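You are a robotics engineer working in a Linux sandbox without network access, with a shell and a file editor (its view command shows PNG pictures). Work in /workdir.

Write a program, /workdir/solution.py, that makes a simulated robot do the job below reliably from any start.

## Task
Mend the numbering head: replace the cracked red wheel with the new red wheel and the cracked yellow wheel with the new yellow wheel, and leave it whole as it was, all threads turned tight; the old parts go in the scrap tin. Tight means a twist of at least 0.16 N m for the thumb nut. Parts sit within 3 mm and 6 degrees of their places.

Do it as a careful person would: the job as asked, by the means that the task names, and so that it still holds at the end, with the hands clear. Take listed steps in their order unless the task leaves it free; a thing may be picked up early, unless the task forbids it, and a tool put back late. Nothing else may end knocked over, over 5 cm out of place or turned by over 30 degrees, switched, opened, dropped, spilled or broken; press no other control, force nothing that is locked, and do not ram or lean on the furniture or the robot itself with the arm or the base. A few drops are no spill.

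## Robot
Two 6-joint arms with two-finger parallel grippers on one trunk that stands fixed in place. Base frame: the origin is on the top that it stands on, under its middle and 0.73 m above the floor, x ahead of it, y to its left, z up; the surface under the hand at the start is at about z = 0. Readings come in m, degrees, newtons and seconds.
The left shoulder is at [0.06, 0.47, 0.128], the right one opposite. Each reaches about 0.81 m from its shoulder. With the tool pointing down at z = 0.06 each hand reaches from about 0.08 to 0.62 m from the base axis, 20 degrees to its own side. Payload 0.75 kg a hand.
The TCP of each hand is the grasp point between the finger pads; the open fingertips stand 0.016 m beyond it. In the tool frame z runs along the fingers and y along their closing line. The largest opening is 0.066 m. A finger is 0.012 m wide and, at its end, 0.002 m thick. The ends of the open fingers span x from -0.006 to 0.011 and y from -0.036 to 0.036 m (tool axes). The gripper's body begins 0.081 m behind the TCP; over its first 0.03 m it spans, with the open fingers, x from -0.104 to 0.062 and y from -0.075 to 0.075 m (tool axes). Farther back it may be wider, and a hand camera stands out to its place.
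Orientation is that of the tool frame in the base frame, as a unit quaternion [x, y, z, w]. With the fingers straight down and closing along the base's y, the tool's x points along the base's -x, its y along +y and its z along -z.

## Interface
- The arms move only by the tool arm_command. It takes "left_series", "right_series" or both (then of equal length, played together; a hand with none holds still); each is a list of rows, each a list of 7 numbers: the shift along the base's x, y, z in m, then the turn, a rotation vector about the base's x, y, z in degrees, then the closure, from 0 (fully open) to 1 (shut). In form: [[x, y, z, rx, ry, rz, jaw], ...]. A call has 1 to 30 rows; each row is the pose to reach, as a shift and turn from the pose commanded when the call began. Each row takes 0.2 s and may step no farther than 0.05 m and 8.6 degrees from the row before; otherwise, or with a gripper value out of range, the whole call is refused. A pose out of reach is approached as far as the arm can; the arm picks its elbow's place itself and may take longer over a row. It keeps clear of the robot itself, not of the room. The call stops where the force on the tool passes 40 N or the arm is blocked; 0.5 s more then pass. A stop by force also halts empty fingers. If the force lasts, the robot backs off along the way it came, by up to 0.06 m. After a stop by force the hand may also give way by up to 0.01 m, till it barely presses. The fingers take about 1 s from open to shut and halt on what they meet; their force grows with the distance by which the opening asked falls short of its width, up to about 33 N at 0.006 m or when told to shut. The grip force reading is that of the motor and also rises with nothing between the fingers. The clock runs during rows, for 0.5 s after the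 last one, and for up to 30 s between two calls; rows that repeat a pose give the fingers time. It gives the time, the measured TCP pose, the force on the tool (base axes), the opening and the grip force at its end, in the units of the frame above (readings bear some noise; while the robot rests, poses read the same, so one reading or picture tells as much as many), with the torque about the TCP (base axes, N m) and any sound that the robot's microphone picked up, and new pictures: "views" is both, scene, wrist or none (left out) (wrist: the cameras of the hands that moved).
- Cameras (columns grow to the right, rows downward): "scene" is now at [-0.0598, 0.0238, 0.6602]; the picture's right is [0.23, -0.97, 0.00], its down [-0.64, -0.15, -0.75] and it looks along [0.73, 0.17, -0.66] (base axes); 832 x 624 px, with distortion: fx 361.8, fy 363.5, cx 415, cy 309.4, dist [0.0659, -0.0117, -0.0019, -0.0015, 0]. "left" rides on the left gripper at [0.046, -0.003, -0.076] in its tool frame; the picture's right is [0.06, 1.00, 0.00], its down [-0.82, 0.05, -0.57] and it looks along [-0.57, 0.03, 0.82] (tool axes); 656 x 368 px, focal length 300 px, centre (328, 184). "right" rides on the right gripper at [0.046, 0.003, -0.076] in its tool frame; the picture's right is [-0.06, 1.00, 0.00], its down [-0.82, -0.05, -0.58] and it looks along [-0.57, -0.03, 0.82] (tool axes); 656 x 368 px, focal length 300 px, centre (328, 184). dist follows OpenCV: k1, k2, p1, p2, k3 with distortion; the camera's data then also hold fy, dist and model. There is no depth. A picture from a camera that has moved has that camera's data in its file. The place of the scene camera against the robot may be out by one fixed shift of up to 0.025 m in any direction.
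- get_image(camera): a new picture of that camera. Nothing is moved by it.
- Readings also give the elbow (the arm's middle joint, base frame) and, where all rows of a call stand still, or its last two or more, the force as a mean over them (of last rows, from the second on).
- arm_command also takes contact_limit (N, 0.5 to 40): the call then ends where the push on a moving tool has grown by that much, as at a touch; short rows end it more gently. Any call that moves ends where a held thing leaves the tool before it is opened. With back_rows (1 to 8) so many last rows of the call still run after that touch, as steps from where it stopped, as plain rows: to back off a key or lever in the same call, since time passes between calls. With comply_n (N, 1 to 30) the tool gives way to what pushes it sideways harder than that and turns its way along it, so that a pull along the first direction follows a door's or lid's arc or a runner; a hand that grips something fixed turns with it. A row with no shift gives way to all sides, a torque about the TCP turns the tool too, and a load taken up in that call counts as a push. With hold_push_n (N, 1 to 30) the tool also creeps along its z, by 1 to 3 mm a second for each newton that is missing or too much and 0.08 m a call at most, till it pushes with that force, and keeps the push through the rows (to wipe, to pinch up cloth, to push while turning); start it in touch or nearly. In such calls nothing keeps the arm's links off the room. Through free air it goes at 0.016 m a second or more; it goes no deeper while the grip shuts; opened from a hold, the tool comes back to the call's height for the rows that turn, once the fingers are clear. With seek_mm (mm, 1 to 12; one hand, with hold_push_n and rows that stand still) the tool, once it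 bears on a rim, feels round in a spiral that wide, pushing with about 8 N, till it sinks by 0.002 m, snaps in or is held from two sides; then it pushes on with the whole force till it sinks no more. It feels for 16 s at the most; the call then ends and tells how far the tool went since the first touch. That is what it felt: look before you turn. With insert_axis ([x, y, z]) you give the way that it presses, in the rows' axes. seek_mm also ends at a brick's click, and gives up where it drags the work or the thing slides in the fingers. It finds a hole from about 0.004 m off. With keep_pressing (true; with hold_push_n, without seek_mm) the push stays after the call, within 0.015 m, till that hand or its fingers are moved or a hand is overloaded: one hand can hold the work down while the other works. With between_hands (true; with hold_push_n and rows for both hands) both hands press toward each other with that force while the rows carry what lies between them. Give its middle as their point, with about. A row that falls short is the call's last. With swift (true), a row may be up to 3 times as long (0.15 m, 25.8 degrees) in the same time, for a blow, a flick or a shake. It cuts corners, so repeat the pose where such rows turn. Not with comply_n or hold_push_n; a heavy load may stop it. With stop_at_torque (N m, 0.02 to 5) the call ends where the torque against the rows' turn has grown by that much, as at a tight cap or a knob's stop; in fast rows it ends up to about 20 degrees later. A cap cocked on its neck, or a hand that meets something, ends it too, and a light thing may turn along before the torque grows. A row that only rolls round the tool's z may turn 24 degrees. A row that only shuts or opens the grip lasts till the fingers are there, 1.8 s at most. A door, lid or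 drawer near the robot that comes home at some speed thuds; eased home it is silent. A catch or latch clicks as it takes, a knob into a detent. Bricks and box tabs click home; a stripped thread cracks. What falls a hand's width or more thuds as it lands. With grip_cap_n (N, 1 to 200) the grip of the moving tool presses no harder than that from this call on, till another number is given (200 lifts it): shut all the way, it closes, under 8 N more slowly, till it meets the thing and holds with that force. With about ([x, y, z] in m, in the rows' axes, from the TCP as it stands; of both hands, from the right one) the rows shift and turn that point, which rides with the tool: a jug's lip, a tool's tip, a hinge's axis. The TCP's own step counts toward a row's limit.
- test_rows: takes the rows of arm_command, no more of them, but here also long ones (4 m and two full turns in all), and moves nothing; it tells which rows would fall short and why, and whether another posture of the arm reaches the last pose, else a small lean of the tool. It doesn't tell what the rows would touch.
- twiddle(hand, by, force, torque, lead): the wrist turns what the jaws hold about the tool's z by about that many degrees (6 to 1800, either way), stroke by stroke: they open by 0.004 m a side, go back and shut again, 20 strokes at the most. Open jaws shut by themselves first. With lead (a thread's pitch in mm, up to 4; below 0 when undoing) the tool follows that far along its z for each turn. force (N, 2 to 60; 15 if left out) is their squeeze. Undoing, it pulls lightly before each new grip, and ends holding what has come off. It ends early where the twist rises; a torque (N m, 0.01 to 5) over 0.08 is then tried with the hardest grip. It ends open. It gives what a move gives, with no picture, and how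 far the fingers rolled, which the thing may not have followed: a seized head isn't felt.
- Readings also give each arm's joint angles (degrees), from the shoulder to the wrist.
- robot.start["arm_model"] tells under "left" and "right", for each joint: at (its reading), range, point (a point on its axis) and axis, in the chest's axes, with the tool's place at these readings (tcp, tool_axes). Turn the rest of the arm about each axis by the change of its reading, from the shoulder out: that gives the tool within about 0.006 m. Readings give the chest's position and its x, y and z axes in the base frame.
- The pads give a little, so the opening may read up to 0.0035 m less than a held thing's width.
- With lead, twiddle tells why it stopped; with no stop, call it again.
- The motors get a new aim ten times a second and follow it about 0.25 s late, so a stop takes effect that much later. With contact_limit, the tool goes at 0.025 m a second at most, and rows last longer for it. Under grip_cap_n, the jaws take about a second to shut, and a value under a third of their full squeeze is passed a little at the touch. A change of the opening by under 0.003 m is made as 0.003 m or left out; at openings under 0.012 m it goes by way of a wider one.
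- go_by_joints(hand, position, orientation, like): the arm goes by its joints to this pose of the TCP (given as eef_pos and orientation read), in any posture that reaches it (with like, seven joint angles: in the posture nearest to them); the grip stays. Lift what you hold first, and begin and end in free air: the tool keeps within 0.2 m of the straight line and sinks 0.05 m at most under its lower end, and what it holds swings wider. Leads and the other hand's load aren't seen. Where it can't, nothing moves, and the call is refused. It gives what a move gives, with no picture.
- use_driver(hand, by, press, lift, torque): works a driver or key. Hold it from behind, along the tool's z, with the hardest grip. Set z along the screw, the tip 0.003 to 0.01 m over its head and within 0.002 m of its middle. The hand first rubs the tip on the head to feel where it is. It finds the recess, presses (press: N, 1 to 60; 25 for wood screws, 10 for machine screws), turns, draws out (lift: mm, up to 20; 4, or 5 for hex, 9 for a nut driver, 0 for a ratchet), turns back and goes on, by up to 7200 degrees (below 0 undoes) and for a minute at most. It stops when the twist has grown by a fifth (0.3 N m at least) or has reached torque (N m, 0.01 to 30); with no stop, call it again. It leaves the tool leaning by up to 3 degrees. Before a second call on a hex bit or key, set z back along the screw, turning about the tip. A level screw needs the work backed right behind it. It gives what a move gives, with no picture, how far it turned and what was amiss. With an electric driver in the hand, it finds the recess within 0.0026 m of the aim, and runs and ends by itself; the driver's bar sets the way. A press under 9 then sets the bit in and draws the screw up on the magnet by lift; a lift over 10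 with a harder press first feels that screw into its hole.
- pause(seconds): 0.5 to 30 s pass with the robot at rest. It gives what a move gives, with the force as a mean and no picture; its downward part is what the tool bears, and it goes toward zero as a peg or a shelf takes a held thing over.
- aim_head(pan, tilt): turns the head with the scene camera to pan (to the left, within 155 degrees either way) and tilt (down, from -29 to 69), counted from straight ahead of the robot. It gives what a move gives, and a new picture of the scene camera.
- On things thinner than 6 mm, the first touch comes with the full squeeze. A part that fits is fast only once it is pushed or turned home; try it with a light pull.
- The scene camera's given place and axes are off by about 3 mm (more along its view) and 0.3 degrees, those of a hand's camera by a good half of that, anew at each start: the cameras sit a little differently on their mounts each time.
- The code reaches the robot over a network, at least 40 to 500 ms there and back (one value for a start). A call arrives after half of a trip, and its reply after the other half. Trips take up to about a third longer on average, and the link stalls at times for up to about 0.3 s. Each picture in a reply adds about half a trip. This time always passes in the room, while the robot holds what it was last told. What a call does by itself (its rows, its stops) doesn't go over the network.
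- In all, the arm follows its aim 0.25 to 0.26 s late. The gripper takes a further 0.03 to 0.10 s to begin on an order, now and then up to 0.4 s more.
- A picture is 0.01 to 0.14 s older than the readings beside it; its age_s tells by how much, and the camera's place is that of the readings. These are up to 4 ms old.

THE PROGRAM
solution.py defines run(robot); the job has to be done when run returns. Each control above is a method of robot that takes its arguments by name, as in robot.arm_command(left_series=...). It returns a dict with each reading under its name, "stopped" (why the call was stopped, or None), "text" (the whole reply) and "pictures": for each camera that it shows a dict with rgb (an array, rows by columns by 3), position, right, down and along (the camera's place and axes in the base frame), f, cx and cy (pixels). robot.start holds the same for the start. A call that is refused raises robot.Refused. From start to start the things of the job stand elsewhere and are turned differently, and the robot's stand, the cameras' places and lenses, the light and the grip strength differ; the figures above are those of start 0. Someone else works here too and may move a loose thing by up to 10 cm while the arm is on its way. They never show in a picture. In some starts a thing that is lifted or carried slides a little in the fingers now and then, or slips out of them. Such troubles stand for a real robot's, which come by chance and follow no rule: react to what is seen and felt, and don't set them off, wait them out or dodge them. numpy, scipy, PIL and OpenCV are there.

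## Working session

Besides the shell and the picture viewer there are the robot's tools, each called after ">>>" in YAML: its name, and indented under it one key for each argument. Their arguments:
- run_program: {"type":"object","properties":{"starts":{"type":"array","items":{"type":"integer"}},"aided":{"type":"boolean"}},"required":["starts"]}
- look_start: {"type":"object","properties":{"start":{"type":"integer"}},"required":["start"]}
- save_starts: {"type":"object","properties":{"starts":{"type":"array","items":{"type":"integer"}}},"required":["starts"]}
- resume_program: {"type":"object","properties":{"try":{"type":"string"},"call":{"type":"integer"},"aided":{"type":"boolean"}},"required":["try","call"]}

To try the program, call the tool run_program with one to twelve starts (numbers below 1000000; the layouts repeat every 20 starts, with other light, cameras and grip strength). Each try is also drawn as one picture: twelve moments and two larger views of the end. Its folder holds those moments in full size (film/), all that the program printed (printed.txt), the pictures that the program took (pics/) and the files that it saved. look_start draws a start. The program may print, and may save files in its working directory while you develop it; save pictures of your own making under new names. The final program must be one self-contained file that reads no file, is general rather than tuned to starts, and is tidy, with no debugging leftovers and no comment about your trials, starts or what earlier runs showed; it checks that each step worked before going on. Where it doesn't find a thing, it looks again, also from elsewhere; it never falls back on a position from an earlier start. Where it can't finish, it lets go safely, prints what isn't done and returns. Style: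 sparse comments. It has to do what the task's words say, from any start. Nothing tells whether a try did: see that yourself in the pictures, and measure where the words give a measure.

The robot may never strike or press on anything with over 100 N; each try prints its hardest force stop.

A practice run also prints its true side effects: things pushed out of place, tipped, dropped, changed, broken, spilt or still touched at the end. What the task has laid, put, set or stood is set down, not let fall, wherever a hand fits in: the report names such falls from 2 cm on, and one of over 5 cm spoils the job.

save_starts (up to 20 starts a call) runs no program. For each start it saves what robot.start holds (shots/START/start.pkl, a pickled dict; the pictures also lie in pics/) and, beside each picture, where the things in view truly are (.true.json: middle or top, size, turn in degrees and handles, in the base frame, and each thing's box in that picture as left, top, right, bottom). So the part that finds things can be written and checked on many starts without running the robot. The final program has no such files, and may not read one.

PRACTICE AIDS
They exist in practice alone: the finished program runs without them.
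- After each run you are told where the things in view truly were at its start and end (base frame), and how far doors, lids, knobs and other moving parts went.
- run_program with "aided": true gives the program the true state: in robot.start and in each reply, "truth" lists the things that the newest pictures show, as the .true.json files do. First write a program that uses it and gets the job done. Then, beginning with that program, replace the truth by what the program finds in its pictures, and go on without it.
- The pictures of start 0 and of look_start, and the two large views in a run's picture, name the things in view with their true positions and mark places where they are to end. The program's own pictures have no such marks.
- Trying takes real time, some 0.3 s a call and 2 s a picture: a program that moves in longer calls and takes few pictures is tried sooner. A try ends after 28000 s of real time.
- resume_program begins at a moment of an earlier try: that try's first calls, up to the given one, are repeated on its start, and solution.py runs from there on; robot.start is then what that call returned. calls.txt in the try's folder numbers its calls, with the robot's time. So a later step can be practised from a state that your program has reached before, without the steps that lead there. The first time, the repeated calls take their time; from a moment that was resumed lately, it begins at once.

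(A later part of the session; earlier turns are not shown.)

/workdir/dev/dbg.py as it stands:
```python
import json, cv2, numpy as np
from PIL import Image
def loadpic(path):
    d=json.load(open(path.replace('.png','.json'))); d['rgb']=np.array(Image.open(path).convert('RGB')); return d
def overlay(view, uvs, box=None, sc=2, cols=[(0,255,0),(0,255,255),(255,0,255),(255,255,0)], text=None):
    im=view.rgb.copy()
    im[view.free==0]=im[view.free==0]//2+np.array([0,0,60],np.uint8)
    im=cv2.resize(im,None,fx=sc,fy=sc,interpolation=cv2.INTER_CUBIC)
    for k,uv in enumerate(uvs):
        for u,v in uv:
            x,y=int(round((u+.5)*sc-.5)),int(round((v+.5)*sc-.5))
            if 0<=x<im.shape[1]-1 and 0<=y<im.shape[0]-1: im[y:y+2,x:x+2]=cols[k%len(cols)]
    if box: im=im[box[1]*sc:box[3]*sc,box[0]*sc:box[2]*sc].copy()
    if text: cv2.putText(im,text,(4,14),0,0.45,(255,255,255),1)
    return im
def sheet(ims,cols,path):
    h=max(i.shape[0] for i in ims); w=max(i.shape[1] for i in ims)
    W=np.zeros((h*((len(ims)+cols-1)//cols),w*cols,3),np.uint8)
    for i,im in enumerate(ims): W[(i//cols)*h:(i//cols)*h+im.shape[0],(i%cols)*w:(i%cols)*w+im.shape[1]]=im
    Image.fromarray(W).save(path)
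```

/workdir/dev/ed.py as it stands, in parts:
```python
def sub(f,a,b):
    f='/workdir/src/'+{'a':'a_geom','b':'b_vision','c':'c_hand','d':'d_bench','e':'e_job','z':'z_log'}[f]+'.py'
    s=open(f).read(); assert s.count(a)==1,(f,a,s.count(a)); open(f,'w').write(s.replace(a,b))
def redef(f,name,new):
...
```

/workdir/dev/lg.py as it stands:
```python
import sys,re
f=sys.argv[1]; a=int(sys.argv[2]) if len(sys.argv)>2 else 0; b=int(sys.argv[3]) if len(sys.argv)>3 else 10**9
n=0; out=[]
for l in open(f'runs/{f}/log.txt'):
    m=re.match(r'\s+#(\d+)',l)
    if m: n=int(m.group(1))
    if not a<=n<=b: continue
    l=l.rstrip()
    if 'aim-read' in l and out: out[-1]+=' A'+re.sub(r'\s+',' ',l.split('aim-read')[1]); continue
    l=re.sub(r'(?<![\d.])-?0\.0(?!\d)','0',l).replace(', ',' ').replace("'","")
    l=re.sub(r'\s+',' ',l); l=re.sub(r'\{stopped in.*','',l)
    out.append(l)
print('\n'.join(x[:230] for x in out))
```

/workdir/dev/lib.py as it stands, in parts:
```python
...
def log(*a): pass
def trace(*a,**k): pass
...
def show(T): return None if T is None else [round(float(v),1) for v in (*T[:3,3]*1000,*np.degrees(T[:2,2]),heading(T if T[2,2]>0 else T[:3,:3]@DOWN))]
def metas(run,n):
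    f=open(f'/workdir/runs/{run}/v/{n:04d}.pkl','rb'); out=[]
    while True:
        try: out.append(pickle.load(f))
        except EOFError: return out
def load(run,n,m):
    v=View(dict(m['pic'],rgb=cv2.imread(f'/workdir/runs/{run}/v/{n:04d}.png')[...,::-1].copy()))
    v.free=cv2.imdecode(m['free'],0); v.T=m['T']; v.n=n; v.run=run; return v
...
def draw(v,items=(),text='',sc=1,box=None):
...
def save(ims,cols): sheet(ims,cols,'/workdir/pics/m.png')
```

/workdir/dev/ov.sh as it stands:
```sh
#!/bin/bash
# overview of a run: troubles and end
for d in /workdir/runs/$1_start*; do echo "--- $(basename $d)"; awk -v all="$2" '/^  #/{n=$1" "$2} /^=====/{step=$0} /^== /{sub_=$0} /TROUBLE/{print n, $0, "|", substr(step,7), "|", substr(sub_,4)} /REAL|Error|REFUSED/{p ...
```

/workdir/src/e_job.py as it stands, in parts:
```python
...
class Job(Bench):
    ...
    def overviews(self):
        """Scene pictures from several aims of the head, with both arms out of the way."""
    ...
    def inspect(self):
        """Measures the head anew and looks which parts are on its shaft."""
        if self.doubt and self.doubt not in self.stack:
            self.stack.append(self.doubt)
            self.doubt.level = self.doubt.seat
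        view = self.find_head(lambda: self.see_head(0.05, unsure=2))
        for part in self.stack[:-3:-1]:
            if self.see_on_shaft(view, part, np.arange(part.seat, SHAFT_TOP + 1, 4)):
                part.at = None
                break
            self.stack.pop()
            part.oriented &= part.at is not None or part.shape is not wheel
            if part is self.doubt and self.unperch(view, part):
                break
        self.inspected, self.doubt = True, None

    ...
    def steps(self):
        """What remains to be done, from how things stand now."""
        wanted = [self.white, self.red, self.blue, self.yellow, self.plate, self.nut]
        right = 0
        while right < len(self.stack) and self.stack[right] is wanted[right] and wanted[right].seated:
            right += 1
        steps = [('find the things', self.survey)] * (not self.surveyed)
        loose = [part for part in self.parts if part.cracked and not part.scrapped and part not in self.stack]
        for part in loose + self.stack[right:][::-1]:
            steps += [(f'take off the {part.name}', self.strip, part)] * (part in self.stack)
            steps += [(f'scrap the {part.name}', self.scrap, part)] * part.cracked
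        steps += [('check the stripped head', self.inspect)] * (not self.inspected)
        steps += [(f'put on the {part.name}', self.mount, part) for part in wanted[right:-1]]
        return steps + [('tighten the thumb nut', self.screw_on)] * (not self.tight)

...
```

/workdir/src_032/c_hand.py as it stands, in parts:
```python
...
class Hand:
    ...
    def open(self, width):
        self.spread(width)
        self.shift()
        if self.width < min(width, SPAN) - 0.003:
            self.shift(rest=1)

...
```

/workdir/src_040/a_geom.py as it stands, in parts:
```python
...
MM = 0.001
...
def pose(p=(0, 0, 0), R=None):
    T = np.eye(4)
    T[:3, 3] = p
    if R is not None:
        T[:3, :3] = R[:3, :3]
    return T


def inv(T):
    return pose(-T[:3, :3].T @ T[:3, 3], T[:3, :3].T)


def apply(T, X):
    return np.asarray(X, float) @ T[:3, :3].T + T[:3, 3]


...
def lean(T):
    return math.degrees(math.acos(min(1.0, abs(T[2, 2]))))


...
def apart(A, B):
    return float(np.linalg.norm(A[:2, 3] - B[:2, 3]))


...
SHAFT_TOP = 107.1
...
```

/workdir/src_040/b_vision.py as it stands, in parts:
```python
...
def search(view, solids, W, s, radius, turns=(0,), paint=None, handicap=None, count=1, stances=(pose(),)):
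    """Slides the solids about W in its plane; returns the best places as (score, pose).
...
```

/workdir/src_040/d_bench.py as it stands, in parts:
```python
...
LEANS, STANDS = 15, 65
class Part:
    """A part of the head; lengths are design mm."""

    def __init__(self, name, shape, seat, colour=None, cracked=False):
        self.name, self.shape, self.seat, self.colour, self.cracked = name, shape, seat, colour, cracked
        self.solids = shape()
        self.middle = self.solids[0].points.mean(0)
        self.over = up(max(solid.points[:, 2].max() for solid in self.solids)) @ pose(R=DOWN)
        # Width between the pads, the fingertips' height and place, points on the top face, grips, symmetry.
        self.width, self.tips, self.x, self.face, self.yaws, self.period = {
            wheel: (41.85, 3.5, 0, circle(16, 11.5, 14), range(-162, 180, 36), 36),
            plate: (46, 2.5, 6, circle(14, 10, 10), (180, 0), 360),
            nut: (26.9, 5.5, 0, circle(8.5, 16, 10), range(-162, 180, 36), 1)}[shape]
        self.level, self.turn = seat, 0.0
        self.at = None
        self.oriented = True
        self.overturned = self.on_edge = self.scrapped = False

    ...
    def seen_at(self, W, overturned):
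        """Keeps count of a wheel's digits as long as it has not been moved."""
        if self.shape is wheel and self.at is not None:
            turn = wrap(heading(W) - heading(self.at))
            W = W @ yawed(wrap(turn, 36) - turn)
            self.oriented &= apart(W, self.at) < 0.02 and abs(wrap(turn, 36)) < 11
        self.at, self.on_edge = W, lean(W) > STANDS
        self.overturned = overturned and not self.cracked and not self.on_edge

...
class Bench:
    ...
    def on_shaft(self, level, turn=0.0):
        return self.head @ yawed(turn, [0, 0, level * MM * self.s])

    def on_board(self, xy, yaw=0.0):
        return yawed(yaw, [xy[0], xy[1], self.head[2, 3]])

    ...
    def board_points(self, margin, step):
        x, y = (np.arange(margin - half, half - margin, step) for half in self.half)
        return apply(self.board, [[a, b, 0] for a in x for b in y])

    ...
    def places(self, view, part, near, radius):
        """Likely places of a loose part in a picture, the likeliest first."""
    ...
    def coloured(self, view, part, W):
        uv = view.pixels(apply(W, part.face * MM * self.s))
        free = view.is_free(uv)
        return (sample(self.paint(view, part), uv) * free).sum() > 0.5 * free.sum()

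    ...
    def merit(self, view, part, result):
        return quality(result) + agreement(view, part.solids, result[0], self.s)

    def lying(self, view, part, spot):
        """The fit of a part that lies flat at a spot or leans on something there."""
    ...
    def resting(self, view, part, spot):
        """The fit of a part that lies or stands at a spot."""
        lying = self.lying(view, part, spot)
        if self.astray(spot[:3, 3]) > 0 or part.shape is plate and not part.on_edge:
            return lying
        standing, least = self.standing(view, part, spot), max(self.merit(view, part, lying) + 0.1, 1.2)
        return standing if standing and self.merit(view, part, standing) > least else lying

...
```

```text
truly, at the end (base frame, m): white wheel middle [0.342, 0.149, 0.042], turned -88.0 degrees; red wheel middle [0.342, 0.148, 0.055], turned -88.0 degrees; blue wheel middle [0.342, 0.148, 0.069], turned -88.0 degrees; yellow wheel middle [0.342, 0.149, 0.082], turned -88.0 degrees; end plate middle [0.342, 0.141, 0.094], turned -88.0 degrees; thumb nut middle [0.342, 0.149, 0.107], turned 88.0 degrees; cracked red wheel middle [0.399, -0.026, 0.017], turned -70.0 degrees; cracked yellow wheel middle [0.407, -0.079, 0.017], turned -177.0 degrees; scrap tin top [0.402, -0.05, 0.01], turned -87.0 degrees; library seal press lever middle [0.27, 0.601, 0.128], turned to -0.0 degrees (shut 0.0, open 26.0); numbering press knob middle [0.342, -0.546, 0.07], turned to -0.0 degrees (shut 0.0, open 18.0); library seal press seal die middle [0.297, 0.603, 0.054], slid to -0.0 (shut 0.0, open 0.016); numbering press middle [0.346, -0.546, 0.038], turned -87.0 degrees; library seal press middle [0.297, 0.603, 0.045], turned -87.0 degrees; coin counting bank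 zero key middle [0.505, 0.667, 0.075], slid to -0.0 (shut 0.0, open 0.003); sleeve heat sealer bar middle [0.59, 0.386, 0.091], turned to -0.0 degrees (shut 0.0, open 24.0)
truly, parts that move: library seal press lever turns from 0 (shut) to 26 (open) degrees: -0 at the start, -0 to -0 on the way, -0 at the end; sleeve heat sealer bar turns from 0 (shut) to 24 (open) degrees: -0 at the start, -0 to -0 on the way, -0 at the end; library seal press seal die slides from 0 (shut) to 16 (open) mm: -0 at the start, -0 to -0 on the way, -0 at the end; coin counting bank zero key slides from 0 (shut) to 3 (open) mm: -0 at the start, -0 to -0 on the way, -0 at the end; postage printer print key slides from 0 (shut) to 3 (open) mm: -0 at the start, -0 to -0 on the way, -0 at the end; numbering press knob turns from 0 (shut) to 18 (open) degrees: -0 at the start, -0 to -0 on the way, -0 at the end

start 142: the program ran to its end; ended at 767 s after 643 calls; force stops 0; side effects: none; picture: runs/041_start142/film.png
truly, at the start (base frame, m): white wheel middle [0.325, 0.067, 0.04], turned -85.0 degrees; red wheel middle [0.299, 0.217, 0.012], turned -121.0 degrees; blue wheel middle [0.325, 0.067, 0.065], turned -85.0 degrees; yellow wheel middle [0.304, 0.402, 0.011], turned -169.0 degrees; end plate middle [0.326, 0.06, 0.089], turned -85.0 degrees; thumb nut middle [0.325, 0.067, 0.102], turned -85.0 degrees; cracked red wheel middle [0.325, 0.067, 0.053], turned -85.0 degrees; cracked yellow wheel middle [0.325, 0.067, 0.078], turned -85.0 degrees; scrap tin top [0.397, -0.126, 0.01], turned -85.0 degrees; numbering press knob middle [0.356, -0.628, 0.069], turned to -0.0 degrees (shut 0.0, open 18.0); postage printer print key middle [0.603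, -0.395, 0.124], slid to -0.0 (shut 0.0, open 0.003); service block middle [0.325, 0.067, 0.055], turned -85.0 degrees; grey baize board middle [0.325, 0.067, 0.0], turned -85.0 degrees; numbering press middle [0.36, -0.627, 0.037], turned -85.0 degrees; postage printer middle [0.615, -0.394, 0.057], turned -85.0 degrees; sleeve heat sealer bar middle [0.564, 0.314, 0.091], turned to -0.0 degrees (shut 0.0, open 24.0)
truly, at the end (base frame, m): white wheel middle [0.326, 0.066, 0.04], turned -87.0 degrees; red wheel middle [0.326, 0.066, 0.053], turned -87.0 degrees; blue wheel middle [0.326, 0.066, 0.065], turned -87.0 degrees; yellow wheel middle [0.326, 0.065, 0.078], turned -87.0 degrees; end plate middle [0.327, 0.058, 0.089], turned -87.0 degrees; thumb nut middle [0.326, 0.065, 0.102], turned 39.0 degrees; cracked red wheel middle [0.397, -0.109, 0.016], turned -140.0 degrees; cracked yellow wheel middle [0.398, -0.156, 0.016], turned -103.0 degrees; scrap tin top [0.398, -0.127, 0.01], turned -85.0 degrees; library seal press lever middle [0.249, 0.529, 0.127], turned to -0.0 degrees (shut 0.0, open 26.0); library seal press seal die middle [0.276, 0.529, 0.053], slid to -0.0 (shut 0.0, open 0.016); library seal press middle [0.276, 0.529, 0.044], turned -88.0 degrees; numbering press knob middle [0.356, -0.628, 0.069], turned to -0.0 degrees (shut 0.0, open 18.0); coin counting bank zero key middle [0.466, 0.592, 0.074], slid to -0.0 (shut 0.0, open 0.003); hole punch lever middle [0.222, 0.706, 0.069], turned to -0.0 degrees (shut 0.0, open 20.0); numbering press middle [0.36, -0.627, 0.037], turned -85.0 degrees
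truly, parts that move: numbering press knob turns from 0 (shut) to 18 (open) degrees: -0 at the start, -0 to -0 on the way, -0 at the end; postage printer print key slides from 0 (shut) to 3 (open) mm: -0 at the start, -0 to -0 on the way, -0 at the end; sleeve heat sealer bar turns from 0 (shut) to 24 (open) degrees: -0 at the start, -0 to -0 on the way, -0 at the end; library seal press lever turns from 0 (shut) to 26 (open) degrees: -0 at the start, -0 to -0 on the way, -0 at the end; library seal press seal die slides from 0 (shut) to 16 (open) mm: -0 at the start, -0 to -0 on the way, -0 at the end; coin counting bank zero key slides from 0 (shut) to 3 (open) mm: -0 at the start, -0 to -0 on the way, -0 at the end; hole punch lever turns from 0 (shut) to 20 (open) degrees: -0 at the start, -0 to -0 on the way, -0 at the end
```

```bash
cd /workdir && cp -r src src_041; dev/ov.sh 041 | cut -c1-150 | grep -v REAL; n=$(awk '/^  #/{n=$1} /put on the red/{print n; exit}' runs/041_start140/log.txt | tr -d '#'); echo $n; python dev/lg.py 041_start140 $n $((n+12)) | cut -c1-150
```

```text
--- 041_start130
#173 304 TROUBLE the thumb nut slipped from the fingers | take off the thumb nut | put aside thumb nut
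#364 623 TROUBLE the red wheel slipped from the fingers | put on the red wheel | bring red wheel
--- 041_start132
#140 183 TROUBLE the thumb nut slipped from the fingers | take off the thumb nut | put aside thumb nut
#162 208 TROUBLE the end plate slipped from the fingers | take off the end plate | put aside end plate
#290 350 TROUBLE the cracked red wheel does not lie in the tin | scrap the cracked red wheel | scrap cracked red wheel
--- 041_start133
--- 041_start134
#466 748 TROUBLE the thumb nut is not where it was | tighten the thumb nut | grasp thumb nut left [0.0, 0.0, 21.5, 0.0, 0.0, 90.0]
--- 041_start135
#94 122 TROUBLE the thumb nut slipped from the fingers | take off the thumb nut | put aside thumb nut
#351 378 TROUBLE the yellow wheel is not where it was | put on the yellow wheel | grasp yellow wheel left [0.0, 0.0, 19.5, 0.0, 0.0, 18.0]
#484 584 TROUBLE the end plate does not go down the shaft | put on the end plate | bring end plate
#561 670 TROUBLE the thumb nut is nowhere to be seen | tighten the thumb nut | bring end plate
#601 738 TROUBLE the thumb nut is nowhere to be seen | tighten the thumb nut | bring end plate
#633 780 TROUBLE the thumb nut is nowhere to be seen | tighten the thumb nut | bring end plate
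#664 830 TROUBLE the thumb nut is nowhere to be seen | tighten the thumb nut | bring end plate
#697 874 TROUBLE the thumb nut is nowhere to be seen | tighten the thumb nut | bring end plate
#728 924 TROUBLE the thumb nut is nowhere to be seen | tighten the thumb nut | bring end plate
#761 967 TROUBLE the thumb nut is nowhere to be seen | tighten the thumb nut | bring end plate
--- 041_start136
#288 424 TROUBLE the cracked red wheel does not lie in the tin | scrap the cracked red wheel | scrap cracked red wheel
--- 041_start137
--- 041_start138
--- 041_start139
#111 156 TROUBLE the thumb nut slipped from the fingers | take off the thumb nut | put aside thumb nut
--- 041_start140
#105 148 TROUBLE the thumb nut slipped from the fingers | take off the thumb nut | put aside thumb nut
#155 209 TROUBLE the cracked yellow wheel slipped from the fingers | take off the cracked yellow wheel | put aside cracked yellow wheel
#256 337 TROUBLE the cracked red wheel is not where it was | scrap the cracked red wheel | grasp cracked red wheel right [0.0, 0.0, 19.5, 0.0, 0.0, 54
#318 416 TROUBLE the red wheel is nowhere to be seen | put on the red wheel | scrap cracked red wheel
#351 476 TROUBLE the red wheel is nowhere to be seen | put on the red wheel | scrap cracked red wheel
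#383 522 TROUBLE the red wheel is nowhere to be seen | put on the red wheel | scrap cracked red wheel
#415 581 TROUBLE the red wheel is nowhere to be seen | put on the red wheel | scrap cracked red wheel
#446 627 TROUBLE the red wheel is nowhere to be seen | put on the red wheel | scrap cracked red wheel
#477 688 TROUBLE the red wheel is nowhere to be seen | put on the red wheel | scrap cracked red wheel
#509 734 TROUBLE the red wheel is nowhere to be seen | put on the red wheel | scrap cracked red wheel
--- 041_start141
--- 041_start142
288
 #288 374 L (12r [67.5 -448.1 -117.5 0.6 1.1 12.1]) > p [349.2 26.7 167.7] z [0.9 1.5] y-37.6 F [-2.5 4.4 -1.6] T-0.01 w66.0/0 A [-1.48 -1.36 0.11] [-
 see 289 head q0.74 [348.8 21.8 11.3 -0.2 0.1 -93.6]
 head [348.4 21.9 11.3 0 0 -93.6] skew [ 0.1 1.08 -0. ]
 see 289 white wheel q0.67 [348.3 21.7 41.8 -0.3 0.2 -92.9]
 on shaft white wheel 31.564 0.687 0.182
===== put on the red wheel
 #290 376 L (1r [0 0 16.6 0 0 0]) > p [350.1 25.1 184.2] z [0.9 1.3] y-37.4 F [-2.2 5.3 -1.5] T-0.03 w66.0/0 A [-2.38 0.24 0.26] [-2.33 0.81 -0.55]
 #291 377 L (4r [6.5 131.0 -7.9 -2.4 0.4 11.2]) > p [356.1 151.2 174.3] z [0.4 -0.8] y-26.0 F [1.6 -1.9 0.5] T0.04 w66.0/0 A [-1.87 5.18 2.31] [-2.6 0
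 places red wheel [(0.89 [379.0 143.9]) (0.13 [499.7 83.0]) (0.08 [498.5 179.7]) (0.07 [499.7 112.8])]
 #293 380 L (9r [-76.1 318.5 95.7 -0.5 0.4 47.1]) > p [280.6 470.0 273.7] z [0.8 -0.9] y21.1 F [-0.2 0.1 -1.4] T0.03 w66.0/0 A [-2.47 4.88 -1.39] [-1.
 places red wheel [(0.74 [375.6 144.8]) (0.7 [389.2 -164.8]) (0.31 [498.1 73.4]) (0.22 [185.0 73.4])]
 #295 385 L (12r [194.1 -387.6 -97.4 -1.0 -6.8 -42.1]) > p [472.7 88.1 172.8] z [5.8 -4.4] y-20.4 F [-4.0 3.3 -1.9] T0.00 w66.0/0 A [-0.44 -0.85 2.16]
 places red wheel [(0.12 [507.3 75.7]) (0.1 [503.9 105.9]) (0.07 [503.9 166.3]) (0.06 [502.7 134.9])]
 #297 388 L (8r [-303.7 4.5 3.5 5.2 3.6 -29.7]) > p [172.4 84.6 177.0] z [0.8 -1.0] y-50.9 F [0.5 -2.7 0.5] T-0.05 w66.0/0 A [-3.82 7.12 1.5 ] [-2.03 
 places red wheel [(0.16 [195.7 107.6]) (0.15 [186.2 -40.1]) (0.14 [190.9 76.9]) (0.12 [196.8 128.9])]
 see 298 red wheel q0.29 [196.4 106.7 8.0 -0.7 0.3 -3.3]
 see 298 red wheel q0.33 [187.3 -35.7 16.0 -0.1 0.3 -4.1]
 #299 391 L (7r [244.4 62.5 -0.7 -0.3 1.2 32.7]) > p [411.9 153.1 177.8] z [0.4 -1.1] y-18.4 F [-2.6 1.9 -0.3] T-0.03 w66.0/0 A [1.03 1.15 0.05] [-2.4
 places red wheel [(0.54 [379.0 143.0]) (0.14 [503.3 83.9]) (0.12 [503.3 111.0]) (0.1 [511.9 256.3])]
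```

```bash
cd /workdir && python dev/lg.py 041_start140 100 288 | grep -v "^ #\|head\|on shaft\|held\|taken" | cut -c1-150
```

```text
== put aside thumb nut
TROUBLE the thumb nut slipped from the fingers
===== take off the end plate
 see 110 thumb nut q0.14 [348.0 22.5 110.5 0.1 0 -93.6]
 see 110 perch thumb nut q0.21 [353.9 20.7 95.4 0.4 -0.1 -107.9]
 perch 0.331 False [1.4 6.3 85.4 0.1 0.4 -13.7]
 see 110 perch thumb nut q0.21 [350.0 2.8 102.0 0.4 0.1 -85.0]
 perch 0.362 False [19.5 3.8 92.0 -0.2 0.4 9.2]
 see 110 end plate q0.70 [347.6 22.4 92.0 0.3 0.3 -94.6]
===== take off the end plate
== grasp end plate left [5.8 0 18.5 0 0 0]
 see 113 end plate q0.77 [348.6 21.7 92.1 0 -0.5 -93.7]
 see 115 end plate q0.71 [348.8 21.7 91.6 -0.4 -0.2 -93.2]
== put aside end plate
 bare 126 0 0.865
 down 0.201 [273.4 188.2 9.5 -0.1 -0.1 -90.7]
===== take off the cracked yellow wheel
== grasp cracked yellow wheel left [0 0 19.5 0 0 -18.0]
 see 135 cracked yellow wheel q0.77 [348.2 23.1 81.0 0.2 0.5 -93.9]
 see 137 cracked yellow wheel q0.71 [348.8 22.0 80.9 0.2 0.3 -93.8]
 see 139 cracked yellow wheel q0.70 [348.8 21.5 80.3 -0.2 -0.4 -94.3]
== put aside cracked yellow wheel
 bare 152 0 1.0
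TROUBLE the cracked yellow wheel slipped from the fingers
===== scrap the cracked yellow wheel
 see 161 cracked yellow wheel q0.71 [348.8 20.5 67.1 -0.5 0.2 -93.7]
 see 161 perch cracked yellow wheel q0.33 [346.3 19.9 107.7 27.4 1.9 -98.1]
 perch 0.418 False [0.8 -2.4 96.5 -3.6 27.2 -4.7]
 see 161 perch cracked yellow wheel q0.79 [349.7 19.9 65.8 -4.1 2.2 -93.7]
 perch 1.58 False [0.5 1.0 54.7 -2.0 -4.2 -0.2]
 see 161 blue wheel q0.73 [348.9 20.4 66.8 -0.7 0.2 -93.7]
===== scrap the cracked yellow wheel
mount right [ 0.44 -0.1 -0.81] 0.823
 places cracked yellow wheel [(0.87 [254.3 -71.2]) (0.06 [226.9 -72.4]) (0.04 [194.7 -126.1]) (0.04 [195.9 -105.8])]
 see 167 cracked yellow wheel q0.82 [255.9 -71.6 8.7 -0.1 -0.1 8.6]
 grip [0 0 -18.0] room 0.028
 grip [0 0 -18.0] room 0.028
 grip [18.6 6.1 18.0] room 0.053
 grip [-11.5 15.9 -54.0] room 0.021
== grasp cracked yellow wheel right [0 0 19.5 0 0 -18.0]
 see 170 cracked yellow wheel q0.81 [256.0 -71.7 11.4 -0.1 -0.1 8.4]
 see 172 cracked yellow wheel q0.79 [256.0 -71.9 11.4 -0.5 0.3 8.4]
== scrap cracked yellow wheel
 see 179 tin q0.78 [390.0 -185.7 14.3 0.3 -0.1 88.3]
 tin score 0.643
 see 183 tin q0.71 [384.5 -185.4 12.8 2.6 -0.2 88.5]
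 down -0.404 [384.0 -210.5 14.7 -0.2 -0.1 -73.3]
 places cracked yellow wheel [(0.9 [384.0 -211.6]) (0.06 [408.9 -228.6]) (0.06 [361.3 -192.3]) (0.06 [361.3 -230.9])]
 see 191 cracked yellow wheel q0.81 [384.2 -210.7 17.3 0 0.7 -73.6]
 see 191 tin q0.72 [386.6 -182.2 16.1 -1.7 2.2 88.3]
 tin score 0.68
===== take off the blue wheel
== grasp blue wheel left [0 0 19.5 0 0 18.0]
 see 195 blue wheel q0.76 [348.3 21.8 65.3 -0.5 0.5 -93.9]
 see 197 blue wheel q0.75 [348.7 21.1 67.2 -0.5 0.6 -93.9]
 see 199 blue wheel q0.66 [348.5 21.9 66.4 -0.5 0.3 -93.6]
== put aside blue wheel
 bare 212 0 1.0
 down -0.301 [447.8 217.9 10.1 -0.4 -0.1 -168.0]
===== take off the cracked red wheel
== grasp cracked red wheel left [0 0 19.5 0 0 -18.0]
 see 221 cracked red wheel q0.72 [347.8 22.1 53.4 0 0.4 -93.5]
 see 223 cracked red wheel q0.64 [348.3 22.1 53.4 0.1 -0.3 -93.9]
 see 225 cracked red wheel q0.65 [348.2 21.5 51.5 0.4 -0.1 -93.9]
== put aside cracked red wheel
 bare 242 0 1.0
 down 0.061 [251.1 -74.6 9.6 0 0.5 -101.0]
===== scrap the cracked red wheel
 places cracked red wheel [(0.87 [255.8 -72.3]) (0.1 [190.9 -55.0]) (0.09 [188.6 -146.4]) (0.08 [164.3 -86.2])]
 see 253 cracked red wheel q0.82 [255.4 -71.9 11.7 -1.3 1.7 9.6]
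 grip [0 0 54.0] room 0.024
 grip [0 0 54.0] room 0.024
 grip [11.5 15.9 54.0] room 0.026
 grip [-11.5 -15.9 54.0] room 0.024
== grasp cracked red wheel right [0 0 19.5 0 0 54.0]
 see 257 cracked red wheel q0.15 [242.9 -83.7 16.6 0 0.1 -98.0]
TROUBLE the cracked red wheel is not where it was
===== scrap the cracked red wheel
===== scrap the cracked red wheel
 places cracked red wheel [(0.82 [239.5 -134.3]) (0.08 [191.8 -80.4]) (0.08 [191.8 -57.2]) (0.08 [188.1 -146.5])]
 see 262 cracked red wheel q0.79 [239.0 -133.2 12.1 -0.2 1.1 11.5]
 places cracked red wheel [(0.86 [236.6 -130.8]) (0.09 [182.9 -168.6]) (0.09 [192.7 -116.1]) (0.08 [182.9 -144.2])]
 see 264 cracked red wheel q0.82 [236.3 -130.7 12.2 -1.6 1.5 11.7]
 grip [0 0 54.0] room 0.067
 grip [0 0 54.0] room 0.067
 grip [11.5 15.9 54.0] room 0.072
 grip [-11.5 -15.9 54.0] room 0.042
== grasp cracked red wheel right [0 0 19.5 0 0 54.0]
 see 267 cracked red wheel q0.82 [234.6 -132.4 12.9 -0.9 1.5 -96.6]
 see 269 cracked red wheel q0.76 [234.4 -132.4 11.5 -0.9 1.0 -96.5]
== scrap cracked red wheel
 see 275 tin q0.74 [390.6 -187.4 12.7 0.7 0.1 88.0]
 tin score 0.624
 see 279 tin q0.62 [387.7 -188.4 10.3 0.7 -3.2 88.2]
 down 1.683 [389.3 -159.5 15.1 -0.4 -0.1 -145.6]
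 places cracked red wheel [(0.9 [389.3 -160.7]) (0.07 [366.5 -142.4]) (0.05 [417.8 -151.5]) (0.04 [366.5 -177.8])]
 see 286 cracked red wheel q0.83 [389.6 -160.5 16.4 -0.3 2.4 -146.0]
 see 286 tin q0.66 [390.7 -181.6 14.2 -2.8 -0.8 88.3]
 tin score 0.709
 see 289 white wheel q0.67 [348.3 21.7 41.8 -0.3 0.2 -92.9]
===== put on the red wheel
```

```bash
cd /workdir && python dev/lg.py 041_start140 104 107 | cut -c1-130; echo; python dev/lg.py 041_start135 91 104 | cut -c1-150; ls runs/041_start135/v | grep png | awk -F. '$1>94 && $1<112 || $1>520 && $1<560' | tr '\n' ' '; cat dev/vs.py; cat dev/lib.py
```

```text
 #104 146 L (2r [0 0 31.8 0 0 0]) > p [348.5 19.3 183.2] z [1.9 -2.5] y98.6 F [-2.4 4.0 -1.1] T-0.06 w24.6/32 A [ -2.95 2.92 100.0
 #105 148 L (4r [11.8 125.6 -8.4 1.5 0.8 -8.6]) > p [358.1 141.3 173.9] z [0.1 -0.9] y90.3 F [0.5 -1.4 1.0] T-0.04 w0/26 stopped i
TROUBLE the thumb nut slipped from the fingers
===== take off the end plate
 #106 150 L (2r [0 0 0 0 0 0]) > p [358.2 141.3 173.9] z [0.1 -0.9] y90.3 F [0.3 -0.4 0.2] T-0.03 w0/26 A [-0.1 0. 0. ] [0. 0. 0.]
 #107 151 L (1r [0 0 0 0 0 0]) > p [358.3 141.1 174.0] z [0.2 -1.0] y90.3 F [0.5 -0.4 0] T0.02 w37.0/0 A [-0.2 0.2 -0.1] [ 0.08 0.

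 #91 120 L (1r [0.2 -0.1 4.0 0 0 0]) > p [318.6 173.8 121.2] z [1.2 2.6] y107.2 F [-0.7 1.0 0.1] T-0.01 w24.7/33 A [ 2.6 -2.59 15.62] [-1.07 -0.84 0.1
 #92 120 L (1r [0.4 -0.6 4.0 0 0 0]) > p [318.2 174.3 123.6] z [0.9 3.0] y107.2 F [-0.8 1.5 -1.0] T0.00 w24.7/33 A [ 3.44 -3.69 17.22] [-1.43 -1.14 0.
 #93 121 L (1r [0.6 -0.8 14.0 0 0 0]) > p [318.6 173.3 133.9] z [0.6 3.5] y107.2 F [0.3 -0.2 -0.6] T0.02 w24.7/33 A [ 3.6 -3.45 20.92] [-1.96 -1.46 0.
== put aside thumb nut
 #94 122 L (2r [0 0 38.9 0 0 0]) > p [318.8 173.2 146.0] z [0.5 3.6] y107.3 F [1.2 -0.3 -1.4] T-0.03 w0/24 stopped in row 1 (left hand): the held thin
TROUBLE the thumb nut slipped from the fingers
===== take off the end plate
 #95 123 L (2r [0 0 0 0 0 0]) > p [319.7 172.9 146.2] z [0.8 3.4] y107.3 F [0.5 -0.7 -0.1] T0.02 w0/24 A [-0.9 0.3 -0.2] [0.2 0.28 0.01]
 #96 124 L (1r [0 0 0 0 0 0]) > p [319.4 172.7 146.2] z [0.7 3.3] y107.3 F [0.2 -0.4 0.2] T0.00 w36.9/0 A [-0.6 0.5 -0.2] [0.3 0.21 0.01]
 #97 125 L (1r [0 0 26.6 0 0 0]) > p [318.0 173.9 164.5] z [-0.1 4.3] y107.5 F [-0.5 -1.2 -1.1] T0.00 w36.9/0 A [ 0.8 -0.7 8.06] [-0.73 -0.6 -0.18]
 #98 127 L (6r [0 0 0 1.2 8.6 -136.1]) > p [316.6 174.3 173.0] z [-1.6 4.4] y-28.3 F [-2.0 1.0 -0.5] T0.01 w66.0/0 A [ 2.2 -1.1 -0.44] [-0.83 -2.06 -0
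 #99 128 L (1r [3.1 -2.6 -8.2 -2.4 -3.3 -0.8]) > p [323.3 170.1 161.2] z [1.0 2.6] y-29.3 F [1.0 -2.8 1.2] T0.03 w66.0/0 A [-1.44 0.55 3.12] [-1.41 -2
 see 100 head q0.66 [322.5 172.0 -0.9 -1.2 0.2 -92.0]
 head [320.0 172.4 -0.9 0 0 -92.0] skew [-2.86 -0.08 -0. ]
 see 100 thumb nut q0.20 [320.0 172.1 99.6 0 -0.1 -90.9]
 see 100 perch thumb nut q0.28 [315.8 174.5 110.4 -0.5 -0.3 -77.6]
 perch 0.332 False [-2.0 -4.3 111.3 0.3 -0.5 14.4]
 see 100 perch thumb nut q0.25 [323.0 151.5 89.5 0.5 -0.1 -75.0]
 perch 0.41 False [20.8 3.7 90.4 0.1 0.5 17.0]
 see 100 end plate q0.68 [320.0 172.5 80.6 -0.5 0 -92.6]
 on shaft end plate 85.698 -0.627 0.139
===== take off the end plate
== grasp end plate left [5.7 0 18.5 0 0 0]
 #101 130 L (3r [0 0 0 4.2 1.3 -63.1]) > p [323.9 170.6 161.4] z [2.2 3.4] y-91.9 F [1.0 -1.5 0.2] T-0.03 w61.9/0 A [-2.04 0.05 2.92] [-2.24 -1.55 -1.
 #102 131 L (1r [-4.1 -3.9 2.7 -1.5 0.2 -0.8]) > p [321.6 167.1 163.8] z [2.3 2.4] y-93.2 F [2.1 -2.4 -0.3] T0.01 w61.9/0 A [-3.85 -0.37 3.2 ] [-2.71 
 see 103 head q0.67 [319.3 171.9 -1.8 0.5 -0.6 -92.9]
 head [320.6 170.3 -1.9 0 0 -92.9] skew [-2.85 -0.66 -0.02]
 see 103 end plate q0.69 [320.5 170.4 79.7 -0.1 -0.7 -92.6]
 on shaft end plate 85.709 0.25 0.129
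 #104 132 L (2r [-1.0 -2.1 -45.2 0 0.5 0.5]) > p [319.6 166.2 126.3] z [2.7 1.3] y-93.2 F [-0.1 -0.3 1.3] T-0.02 w61.9/0 A [-2.89 -1.56 -4.54] [-1.66 
0100.png 0103.png 0106.png 0530.png 0533.png 0535.png 0548.png 0559.png import sys,pickle,cv2,numpy as np
sys.path.insert(0,'/workdir/dev')
from dbg import sheet
def metas(run,n):
    f=open(f'/workdir/runs/{run}/v/{n:04d}.pkl','rb'); out=[]
    while True:
        try: out.append(pickle.load(f))
        except EOFError: return out
def draw(run,n,box=None,sc=2):
    im=cv2.imread(f'/workdir/runs/{run}/v/{n:04d}.png')[...,::-1]
    im=(255*(im/255)**0.75).astype(np.uint8)
    im=cv2.resize(im,None,fx=sc,fy=sc,interpolation=cv2.INTER_CUBIC)
    txt=f'{run} {n}'
    for k,m in enumerate(metas(run,n)):
        if 'q' in m: txt+=' q%.2f'%m['q']
        for u,v in m.get('uv',[]):
            x,y=int(round((u+.5)*sc-.5)),int(round((v+.5)*sc-.5))
            if 0<=x<im.shape[1]-1 and 0<=y<im.shape[0]-1: im[y:y+(2 if sc>1 else 1),x:x+(2 if sc>1 else 1)]=[(0,255,0),(0,255,255),(255,0,255),(255,255,0)][k%4]
    if box: im=im[int(box[1]*sc):int(box[3]*sc),int(box[0]*sc):int(box[2]*sc)].copy()
    cv2.putText(im,txt,(4,14),0,0.45,(255,255,255),1)
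    return im
if __name__=='__main__':
    sc=float(sys.argv[1]); cols=int(sys.argv[2]); box=None if sys.argv[3]=='-' else list(map(int,sys.argv[3].split(',')))
    ims=[]
    for a in sys.argv[4:]:
        if a.isdigit(): ims.append(draw(run,int(a),box,sc))
        else: run=a
    sheet(ims,cols,'/workdir/pics/m.png')
import sys,pickle,glob,json,os,time
sys.path.insert(0,'/workdir/dev')
from dbg import sheet
for _f in sorted(glob.glob('/workdir/src/[a-y]_*.py')): exec(compile(open(_f).read(),_f,'exec'))
np.set_printoptions(precision=2,suppress=True,linewidth=200)
def log(*a): pass
def trace(*a,**k): pass
def keep(*a,**k): pass
def tell(*a): pass
def show(T): return None if T is None else [round(float(v),1) for v in (*T[:3,3]*1000,*np.degrees(T[:2,2]),heading(T if T[2,2]>0 else T[:3,:3]@DOWN))]
def metas(run,n):
    f=open(f'/workdir/runs/{run}/v/{n:04d}.pkl','rb'); out=[]
    while True:
        try: out.append(pickle.load(f))
        except EOFError: return out
def load(run,n,m):
    v=View(dict(m['pic'],rgb=cv2.imread(f'/workdir/runs/{run}/v/{n:04d}.png')[...,::-1].copy()))
    v.free=cv2.imdecode(m['free'],0); v.T=m['T']; v.n=n; v.run=run; return v
def records(pat):
    for d in sorted(glob.glob('/workdir/runs/'+pat)):
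        run=os.path.basename(d)
        for f in sorted(glob.glob(d+'/v/*.pkl')):
            n=int(f[-8:-4])
            for m in metas(run,n): yield run,n,m
def truth(run): return pickle.load(open(f'/workdir/runs/{run}/truth.pkl','rb'))
def things(k,c='scene'): return {t['name']:t for t in json.load(open(f'/workdir/shots/{k}/pics/000_{c}.true.json'))['things'] if 'tilt' in t}
def draw(v,items=(),text='',sc=1,box=None):
    im=cv2.resize((255*(v.rgb/255)**0.75).astype(np.uint8),None,fx=sc,fy=sc,interpolation=cv2.INTER_CUBIC)
    for k,it in enumerate(items):
        uv=it if isinstance(it,np.ndarray) else outline(v,*it)[1]
        for u,w in uv[v.is_free(uv)]:
            x,y=int(round((u+.5)*sc-.5)),int(round((w+.5)*sc-.5)); d=2 if sc>1 else 1
            im[y:y+d,x:x+d]=[(0,255,0),(0,255,255),(255,0,255),(255,255,0)][k%4]
    if box is not None:
        b=(np.array(box)*sc).astype(int).clip(0); im=im[b[1]:b[3],b[0]:b[2]].copy()
    cv2.putText(im,text,(4,14),0,0.45,(255,255,255),1); return im
def save(ims,cols): sheet(ims,cols,'/workdir/pics/m.png')
```

```bash
cd /workdir && python - <<'E'
exec(open('dev/lib.py').read())
run='041_start135'
ims=[]
for n in (100,103,530,533):
    v=load(run,n,metas(run,n)[-1]); ims.append(draw(v,[],str(n),1,(130,0,530,368)))
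save(ims,4)
E
```

```text
(no output)
```

View /workdir/pics/m.png

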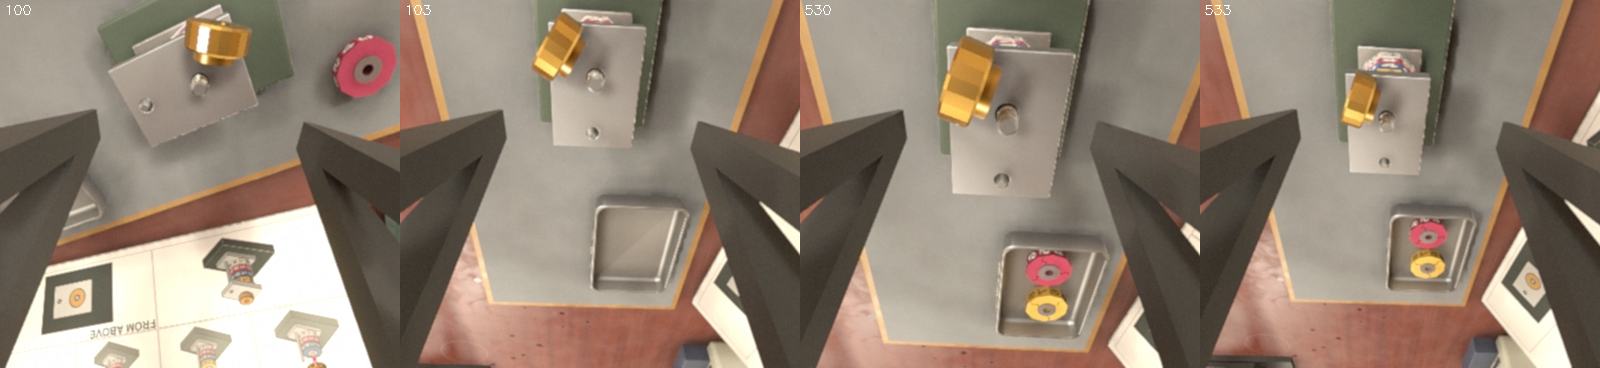

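```bash
cd /workdir && cat dev/ed.py; grep -n "def perch" -A14 src/d_bench.py; grep -n "def guesses" -A34 src/e_job.py; grep -n "lost_at" src/*.py; for s in 132:290 136:288; do python dev/lg.py 041_start${s%:*} ${s#*:} ${s#*:} | grep -v '^ #' | cut -c1-150; done
```

```text
def sub(f,a,b):
    f='/workdir/src/'+{'a':'a_geom','b':'b_vision','c':'c_hand','d':'d_bench','e':'e_job','z':'z_log'}[f]+'.py'
    s=open(f).read(); assert s.count(a)==1,(f,a,s.count(a)); open(f,'w').write(s.replace(a,b))
def redef(f,name,new):
    import re
    f='/workdir/src/'+{'a':'a_geom','b':'b_vision','c':'c_hand','d':'d_bench','e':'e_job','z':'z_log'}[f]+'.py'
    L=open(f).read().split('\n'); i=[k for k,l in enumerate(L) if re.match(r'\s*(def|class) '+name+r'\b',l)]; assert len(i)==1,(name,i); i=i[0]
    ind=len(L[i])-len(L[i].lstrip()); j=i+1
    while j<len(L) and (not L[j].strip() or len(L[j])-len(L[j].lstrip())>ind): j+=1
    if new:
        while not L[j-1].strip(): j-=1
    open(f,'w').write('\n'.join(L[:i]+(new.strip('\n').split('\n') if new else [])+L[j:]))
325:    def perch(self, view, part):
326-        """The pose of a part that has fallen onto the head and stayed there, or None."""
327-        tip = self.on_shaft(SHAFT_TOP - 8, part.turn)
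328-        deck = search(view, part.solids, self.on_shaft(part.seat) @ pose([0.018, 0, 0]), self.s, 0.018)[0][1]
329-        for W, q in self.lying(view, part, tip), self.resting(view, part, deck):
330-            trace(view, 'perch ' + part.name, part.solids, W, self.s, q)
331-            log('  perch', self.merit(view, part, (W, q)), self.coloured(view, part, W), show(inv(self.head) @ W))
332-            if self.merit(view, part, (W, q)) > 1.31 and self.coloured(view, part, W):
333-                return W
334-        return None
335-
336-    def recognise(self, view, part, near, radius):
337-        """The pose of a loose part in a hand's picture, or None. In an unlikely place it has to match better."""
338-        for guess in self.places(view, part, near, radius):
339-            point = np.r_[apply(guess, part.middle * self.s * part.on_edge)[:2], near[2, 3]]
175:    def guesses(self, part):
176-        """Where to look for a loose part: where it was, where the scene camera sees its like, all over the board."""
177-        if part.at is not None:
178-            yield part.at
179-        for W in self.places(next(self.overviews()), part, self.on_board(self.board[:2, 3]), 0.5):
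180-            if W[0, 3] > 0.08 and all(apart(W, pose(hand.shoulder)) > 0.14 for hand in self.hands):
181-                yield W
182-        last = self.head if part.at is None else part.at
183-        yield from sorted((self.on_board(p) for p in self.board_points(0.05, 0.14)), key=lambda W: apart(W, last))
184-
185-    def locate(self, hand, part):
186-        """Searches until a hand's camera has a loose part; returns that hand."""
187-        for guess in self.guesses(part):
188-            for _ in range(2):
189-                finder = self.reacher(hand, guess)
190-                yaw = finder.bearing(guess) + np.clip(finder.twist(finder.T), -150, 150)
191-                height = self.cruise() + 0.08 * (self.astray(guess[:3, 3]) > 0.02)
192-                finder.spread(SPAN)
193-                finder.rise(height)
194-                self.travel(finder, down(yaw, [*guess[:2, 3], height]) @ pose([0.025, 0, 0]))
195-                view = finder.look()
196-                W = self.recognise(view, part, self.on_board(guess[:2, 3]), 0.12)
197-                if W is None:
198-                    break
199-                if apart(W, guess) < 0.03:
200-                    part.seen_at(W, self.lacks_hub(view, part, W))
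201-                    return finder
202-                guess = W
203-        part.on_edge = not part.on_edge
204-        raise Trouble(f'the {part.name} is nowhere to be seen')
205-
206-    def sight(self, hand, part):
207-        """Measures a part once more from close by."""
208-        if part in self.stack:
209-            if not self.see_on_shaft(self.see_head(), part, [part.level]):
src/d_bench.py:39:    def lost_at(self, W):
src/e_job.py:416:        part.lost_at(way @ pose([0.045, 0, 0]))
src/e_job.py:704:                part.lost_at(self.on_board(hand.T[:2, 3]))
src/e_job.py:735:            part.lost_at(W)
 places cracked red wheel [(0.12 [379.4 -38.3]) (0.04 [358.1 -60.6]) (0.04 [401.8 -62.6]) (0 [410.9 -44.4])]
TROUBLE the cracked red wheel does not lie in the tin
===== scrap the cracked red wheel
 places cracked red wheel [(0.12 [395.0 -24.6]) (0.04 [416.0 -48.6]) (0.04 [367.2 -37.1]) (0.03 [377.7 -54.3])]
TROUBLE the cracked red wheel does not lie in the tin
===== scrap the cracked red wheel
```

```bash
cd /workdir && python - <<'E'
exec(open('dev/ed.py').read())
redef('d','perch','''
    def perch(self, view, part):
        """The pose of a part that has fallen onto the head and stayed there, or None."""
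        deck = self.on_shaft(part.seat) @ pose([0.008, 0, 0])
        paint = self.paint(view, part), part.face * MM * self.s
        fits = [self.lying(view, part, self.on_shaft(SHAFT_TOP - 8, part.turn))]
        for stances in [pose()], part.stances(self.s):
            W = search(view, part.solids, deck, self.s, 0.032, range(0, 360, 15), paint, stances=stances)[0][1]
            fits.append(self.resting(view, part, pose([*apply(W, part.middle * self.s)[:2], deck[2, 3]], deck)))
        for W, q in sorted(fits, key=lambda result: -self.merit(view, part, result)):
            trace(view, 'perch ' + part.name, part.solids, W, self.s, q)
            log('  perch', self.merit(view, part, (W, q)), self.coloured(view, part, W), show(inv(self.head) @ W))
            if self.merit(view, part, (W, q)) > 1.31 and self.coloured(view, part, W):
                return W
        return None
''')
redef('d','lost_at','''
    def lost_at(self, W):
        self.at, self.near, self.on_edge, self.oriented = None, W, False, self.shape is not wheel
''')
sub('d',"        self.at = None\n","        self.at = self.near = None\n")
sub('d',"self.at, self.on_edge = W, lean(W) > STANDS","self.at, self.near, self.on_edge = W, None, lean(W) > STANDS")
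sub('d','"""A part of the head; lengths are design mm."""','"""A part of the head; lengths are design mm. at is its pose while it lies loose, near where it got lost."""')
redef('e','guesses','''
    def guesses(self, part):
        """Where to look for a loose part: where it was, where the scene camera sees its like, all over the board."""
        last = next(W for W in (part.at, part.near, self.head) if W is not None)
        yield last
        for W in self.places(next(self.overviews()), part, self.on_board(self.board[:2, 3]), 0.5):
            if W[0, 3] > 0.08 and all(apart(W, pose(hand.shoulder)) > 0.14 for hand in self.hands):
                yield W
        yield from sorted((self.on_board(p) for p in self.board_points(0.05, 0.14)), key=lambda W: apart(W, last))
''')
sub('e',"        part.on_edge = not part.on_edge\n","        part.near, part.on_edge, self.doubt = None, not part.on_edge, part\n")
sub('e',"                part.at = None\n                break","                part.at = part.near = None\n                break")
sub('e',"""        loose = [part for part in self.parts if part.cracked""","""        lost = [part for part in self.parts if part.near is not None]
        steps += [(f'find the {part.name}', self.locate, self.worker, part) for part in lost]
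        loose = [part for part in self.parts if part.cracked""")
E
sed -n '/def inspect/,/def steps/p' src/e_job.py; cat dev/reg.py | head -40
python - <<'E'
exec(open('/workdir/dev/lib.py').read())
ims=[]
for run,ns in (('041_start132',(290,)),('041_start136',(288,))):
    fs=sorted(int(os.path.basename(f)[:4]) for f in glob.glob(f'/workdir/runs/{run}/v/*.png'))
    for n in [f for f in fs if f>=ns[0]][:2]:
        v=load(run,n,metas(run,n)[-1]); ims.append(draw(v,[],run+' '+str(n),1,(150,0,500,260)))
save(ims,4)
E
```

```text
    def inspect(self):
        """Measures the head anew and looks which parts are on its shaft."""
        if self.doubt and self.doubt not in self.stack:
            self.stack.append(self.doubt)
            self.doubt.level = self.doubt.seat
        view = self.find_head(lambda: self.see_head(0.05, unsure=2))
        for part in self.stack[:-3:-1]:
            if self.see_on_shaft(view, part, np.arange(part.seat, SHAFT_TOP + 1, 4)):
                part.at = part.near = None
                break
            self.stack.pop()
            part.oriented &= part.at is not None or part.shape is not wheel
            if part is self.doubt and self.unperch(view, part):
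                break
        self.inspected, self.doubt = True, None

    def unperch(self, view, part):
        """Lays a part aside if it has fallen onto the head."""
        hand, W = self.worker, self.perch(view, part)
        if W is not None:
            part.lost_at(W)
            part.seen_at(W, False)
            self.grasp(hand, part, self.any_grip(hand, part)[0])
            self.put_aside(hand, hand)
        return W is not None

    def steps(self):
exec(open('dev/lib.py').read())
cur=None; seen=set(); tot=bad=0
for run,n,m in records(sys.argv[1]):
    if run!=cur: cur=run; B=Bench(); B.stack=[]; k=0; P={p.name:p for p in B.parts}
    if m.get('name')=='head' and m['q']>0.55:
        B.head=levelled(m['W']); B.s=m['s']; k+=1
        if k<5: B.board=B.head.copy(); B.half=np.array([.343,.138])
    if m.get('name')=='tin': B.tin=levelled(m['W'])
    if 'near' in m and m['q']>0.58 and (run,n) not in seen and m['name'] in P:
        seen.add((run,n)); v=load(run,n,m); part=P[m['name']]
        W=B.recognise(v,part,m['near'],0.03 if part.cracked and B.in_tin(m['W']) else 0.12); tot+=1
        if W is None or apart(W,m['W'])>0.003 or abs(lean(W)-lean(m['W']))>8:
            bad+=1; print(run,n,m['name'],round(m['q'],2),show(m['W']),'->',show(W))
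print(tot,bad)
```

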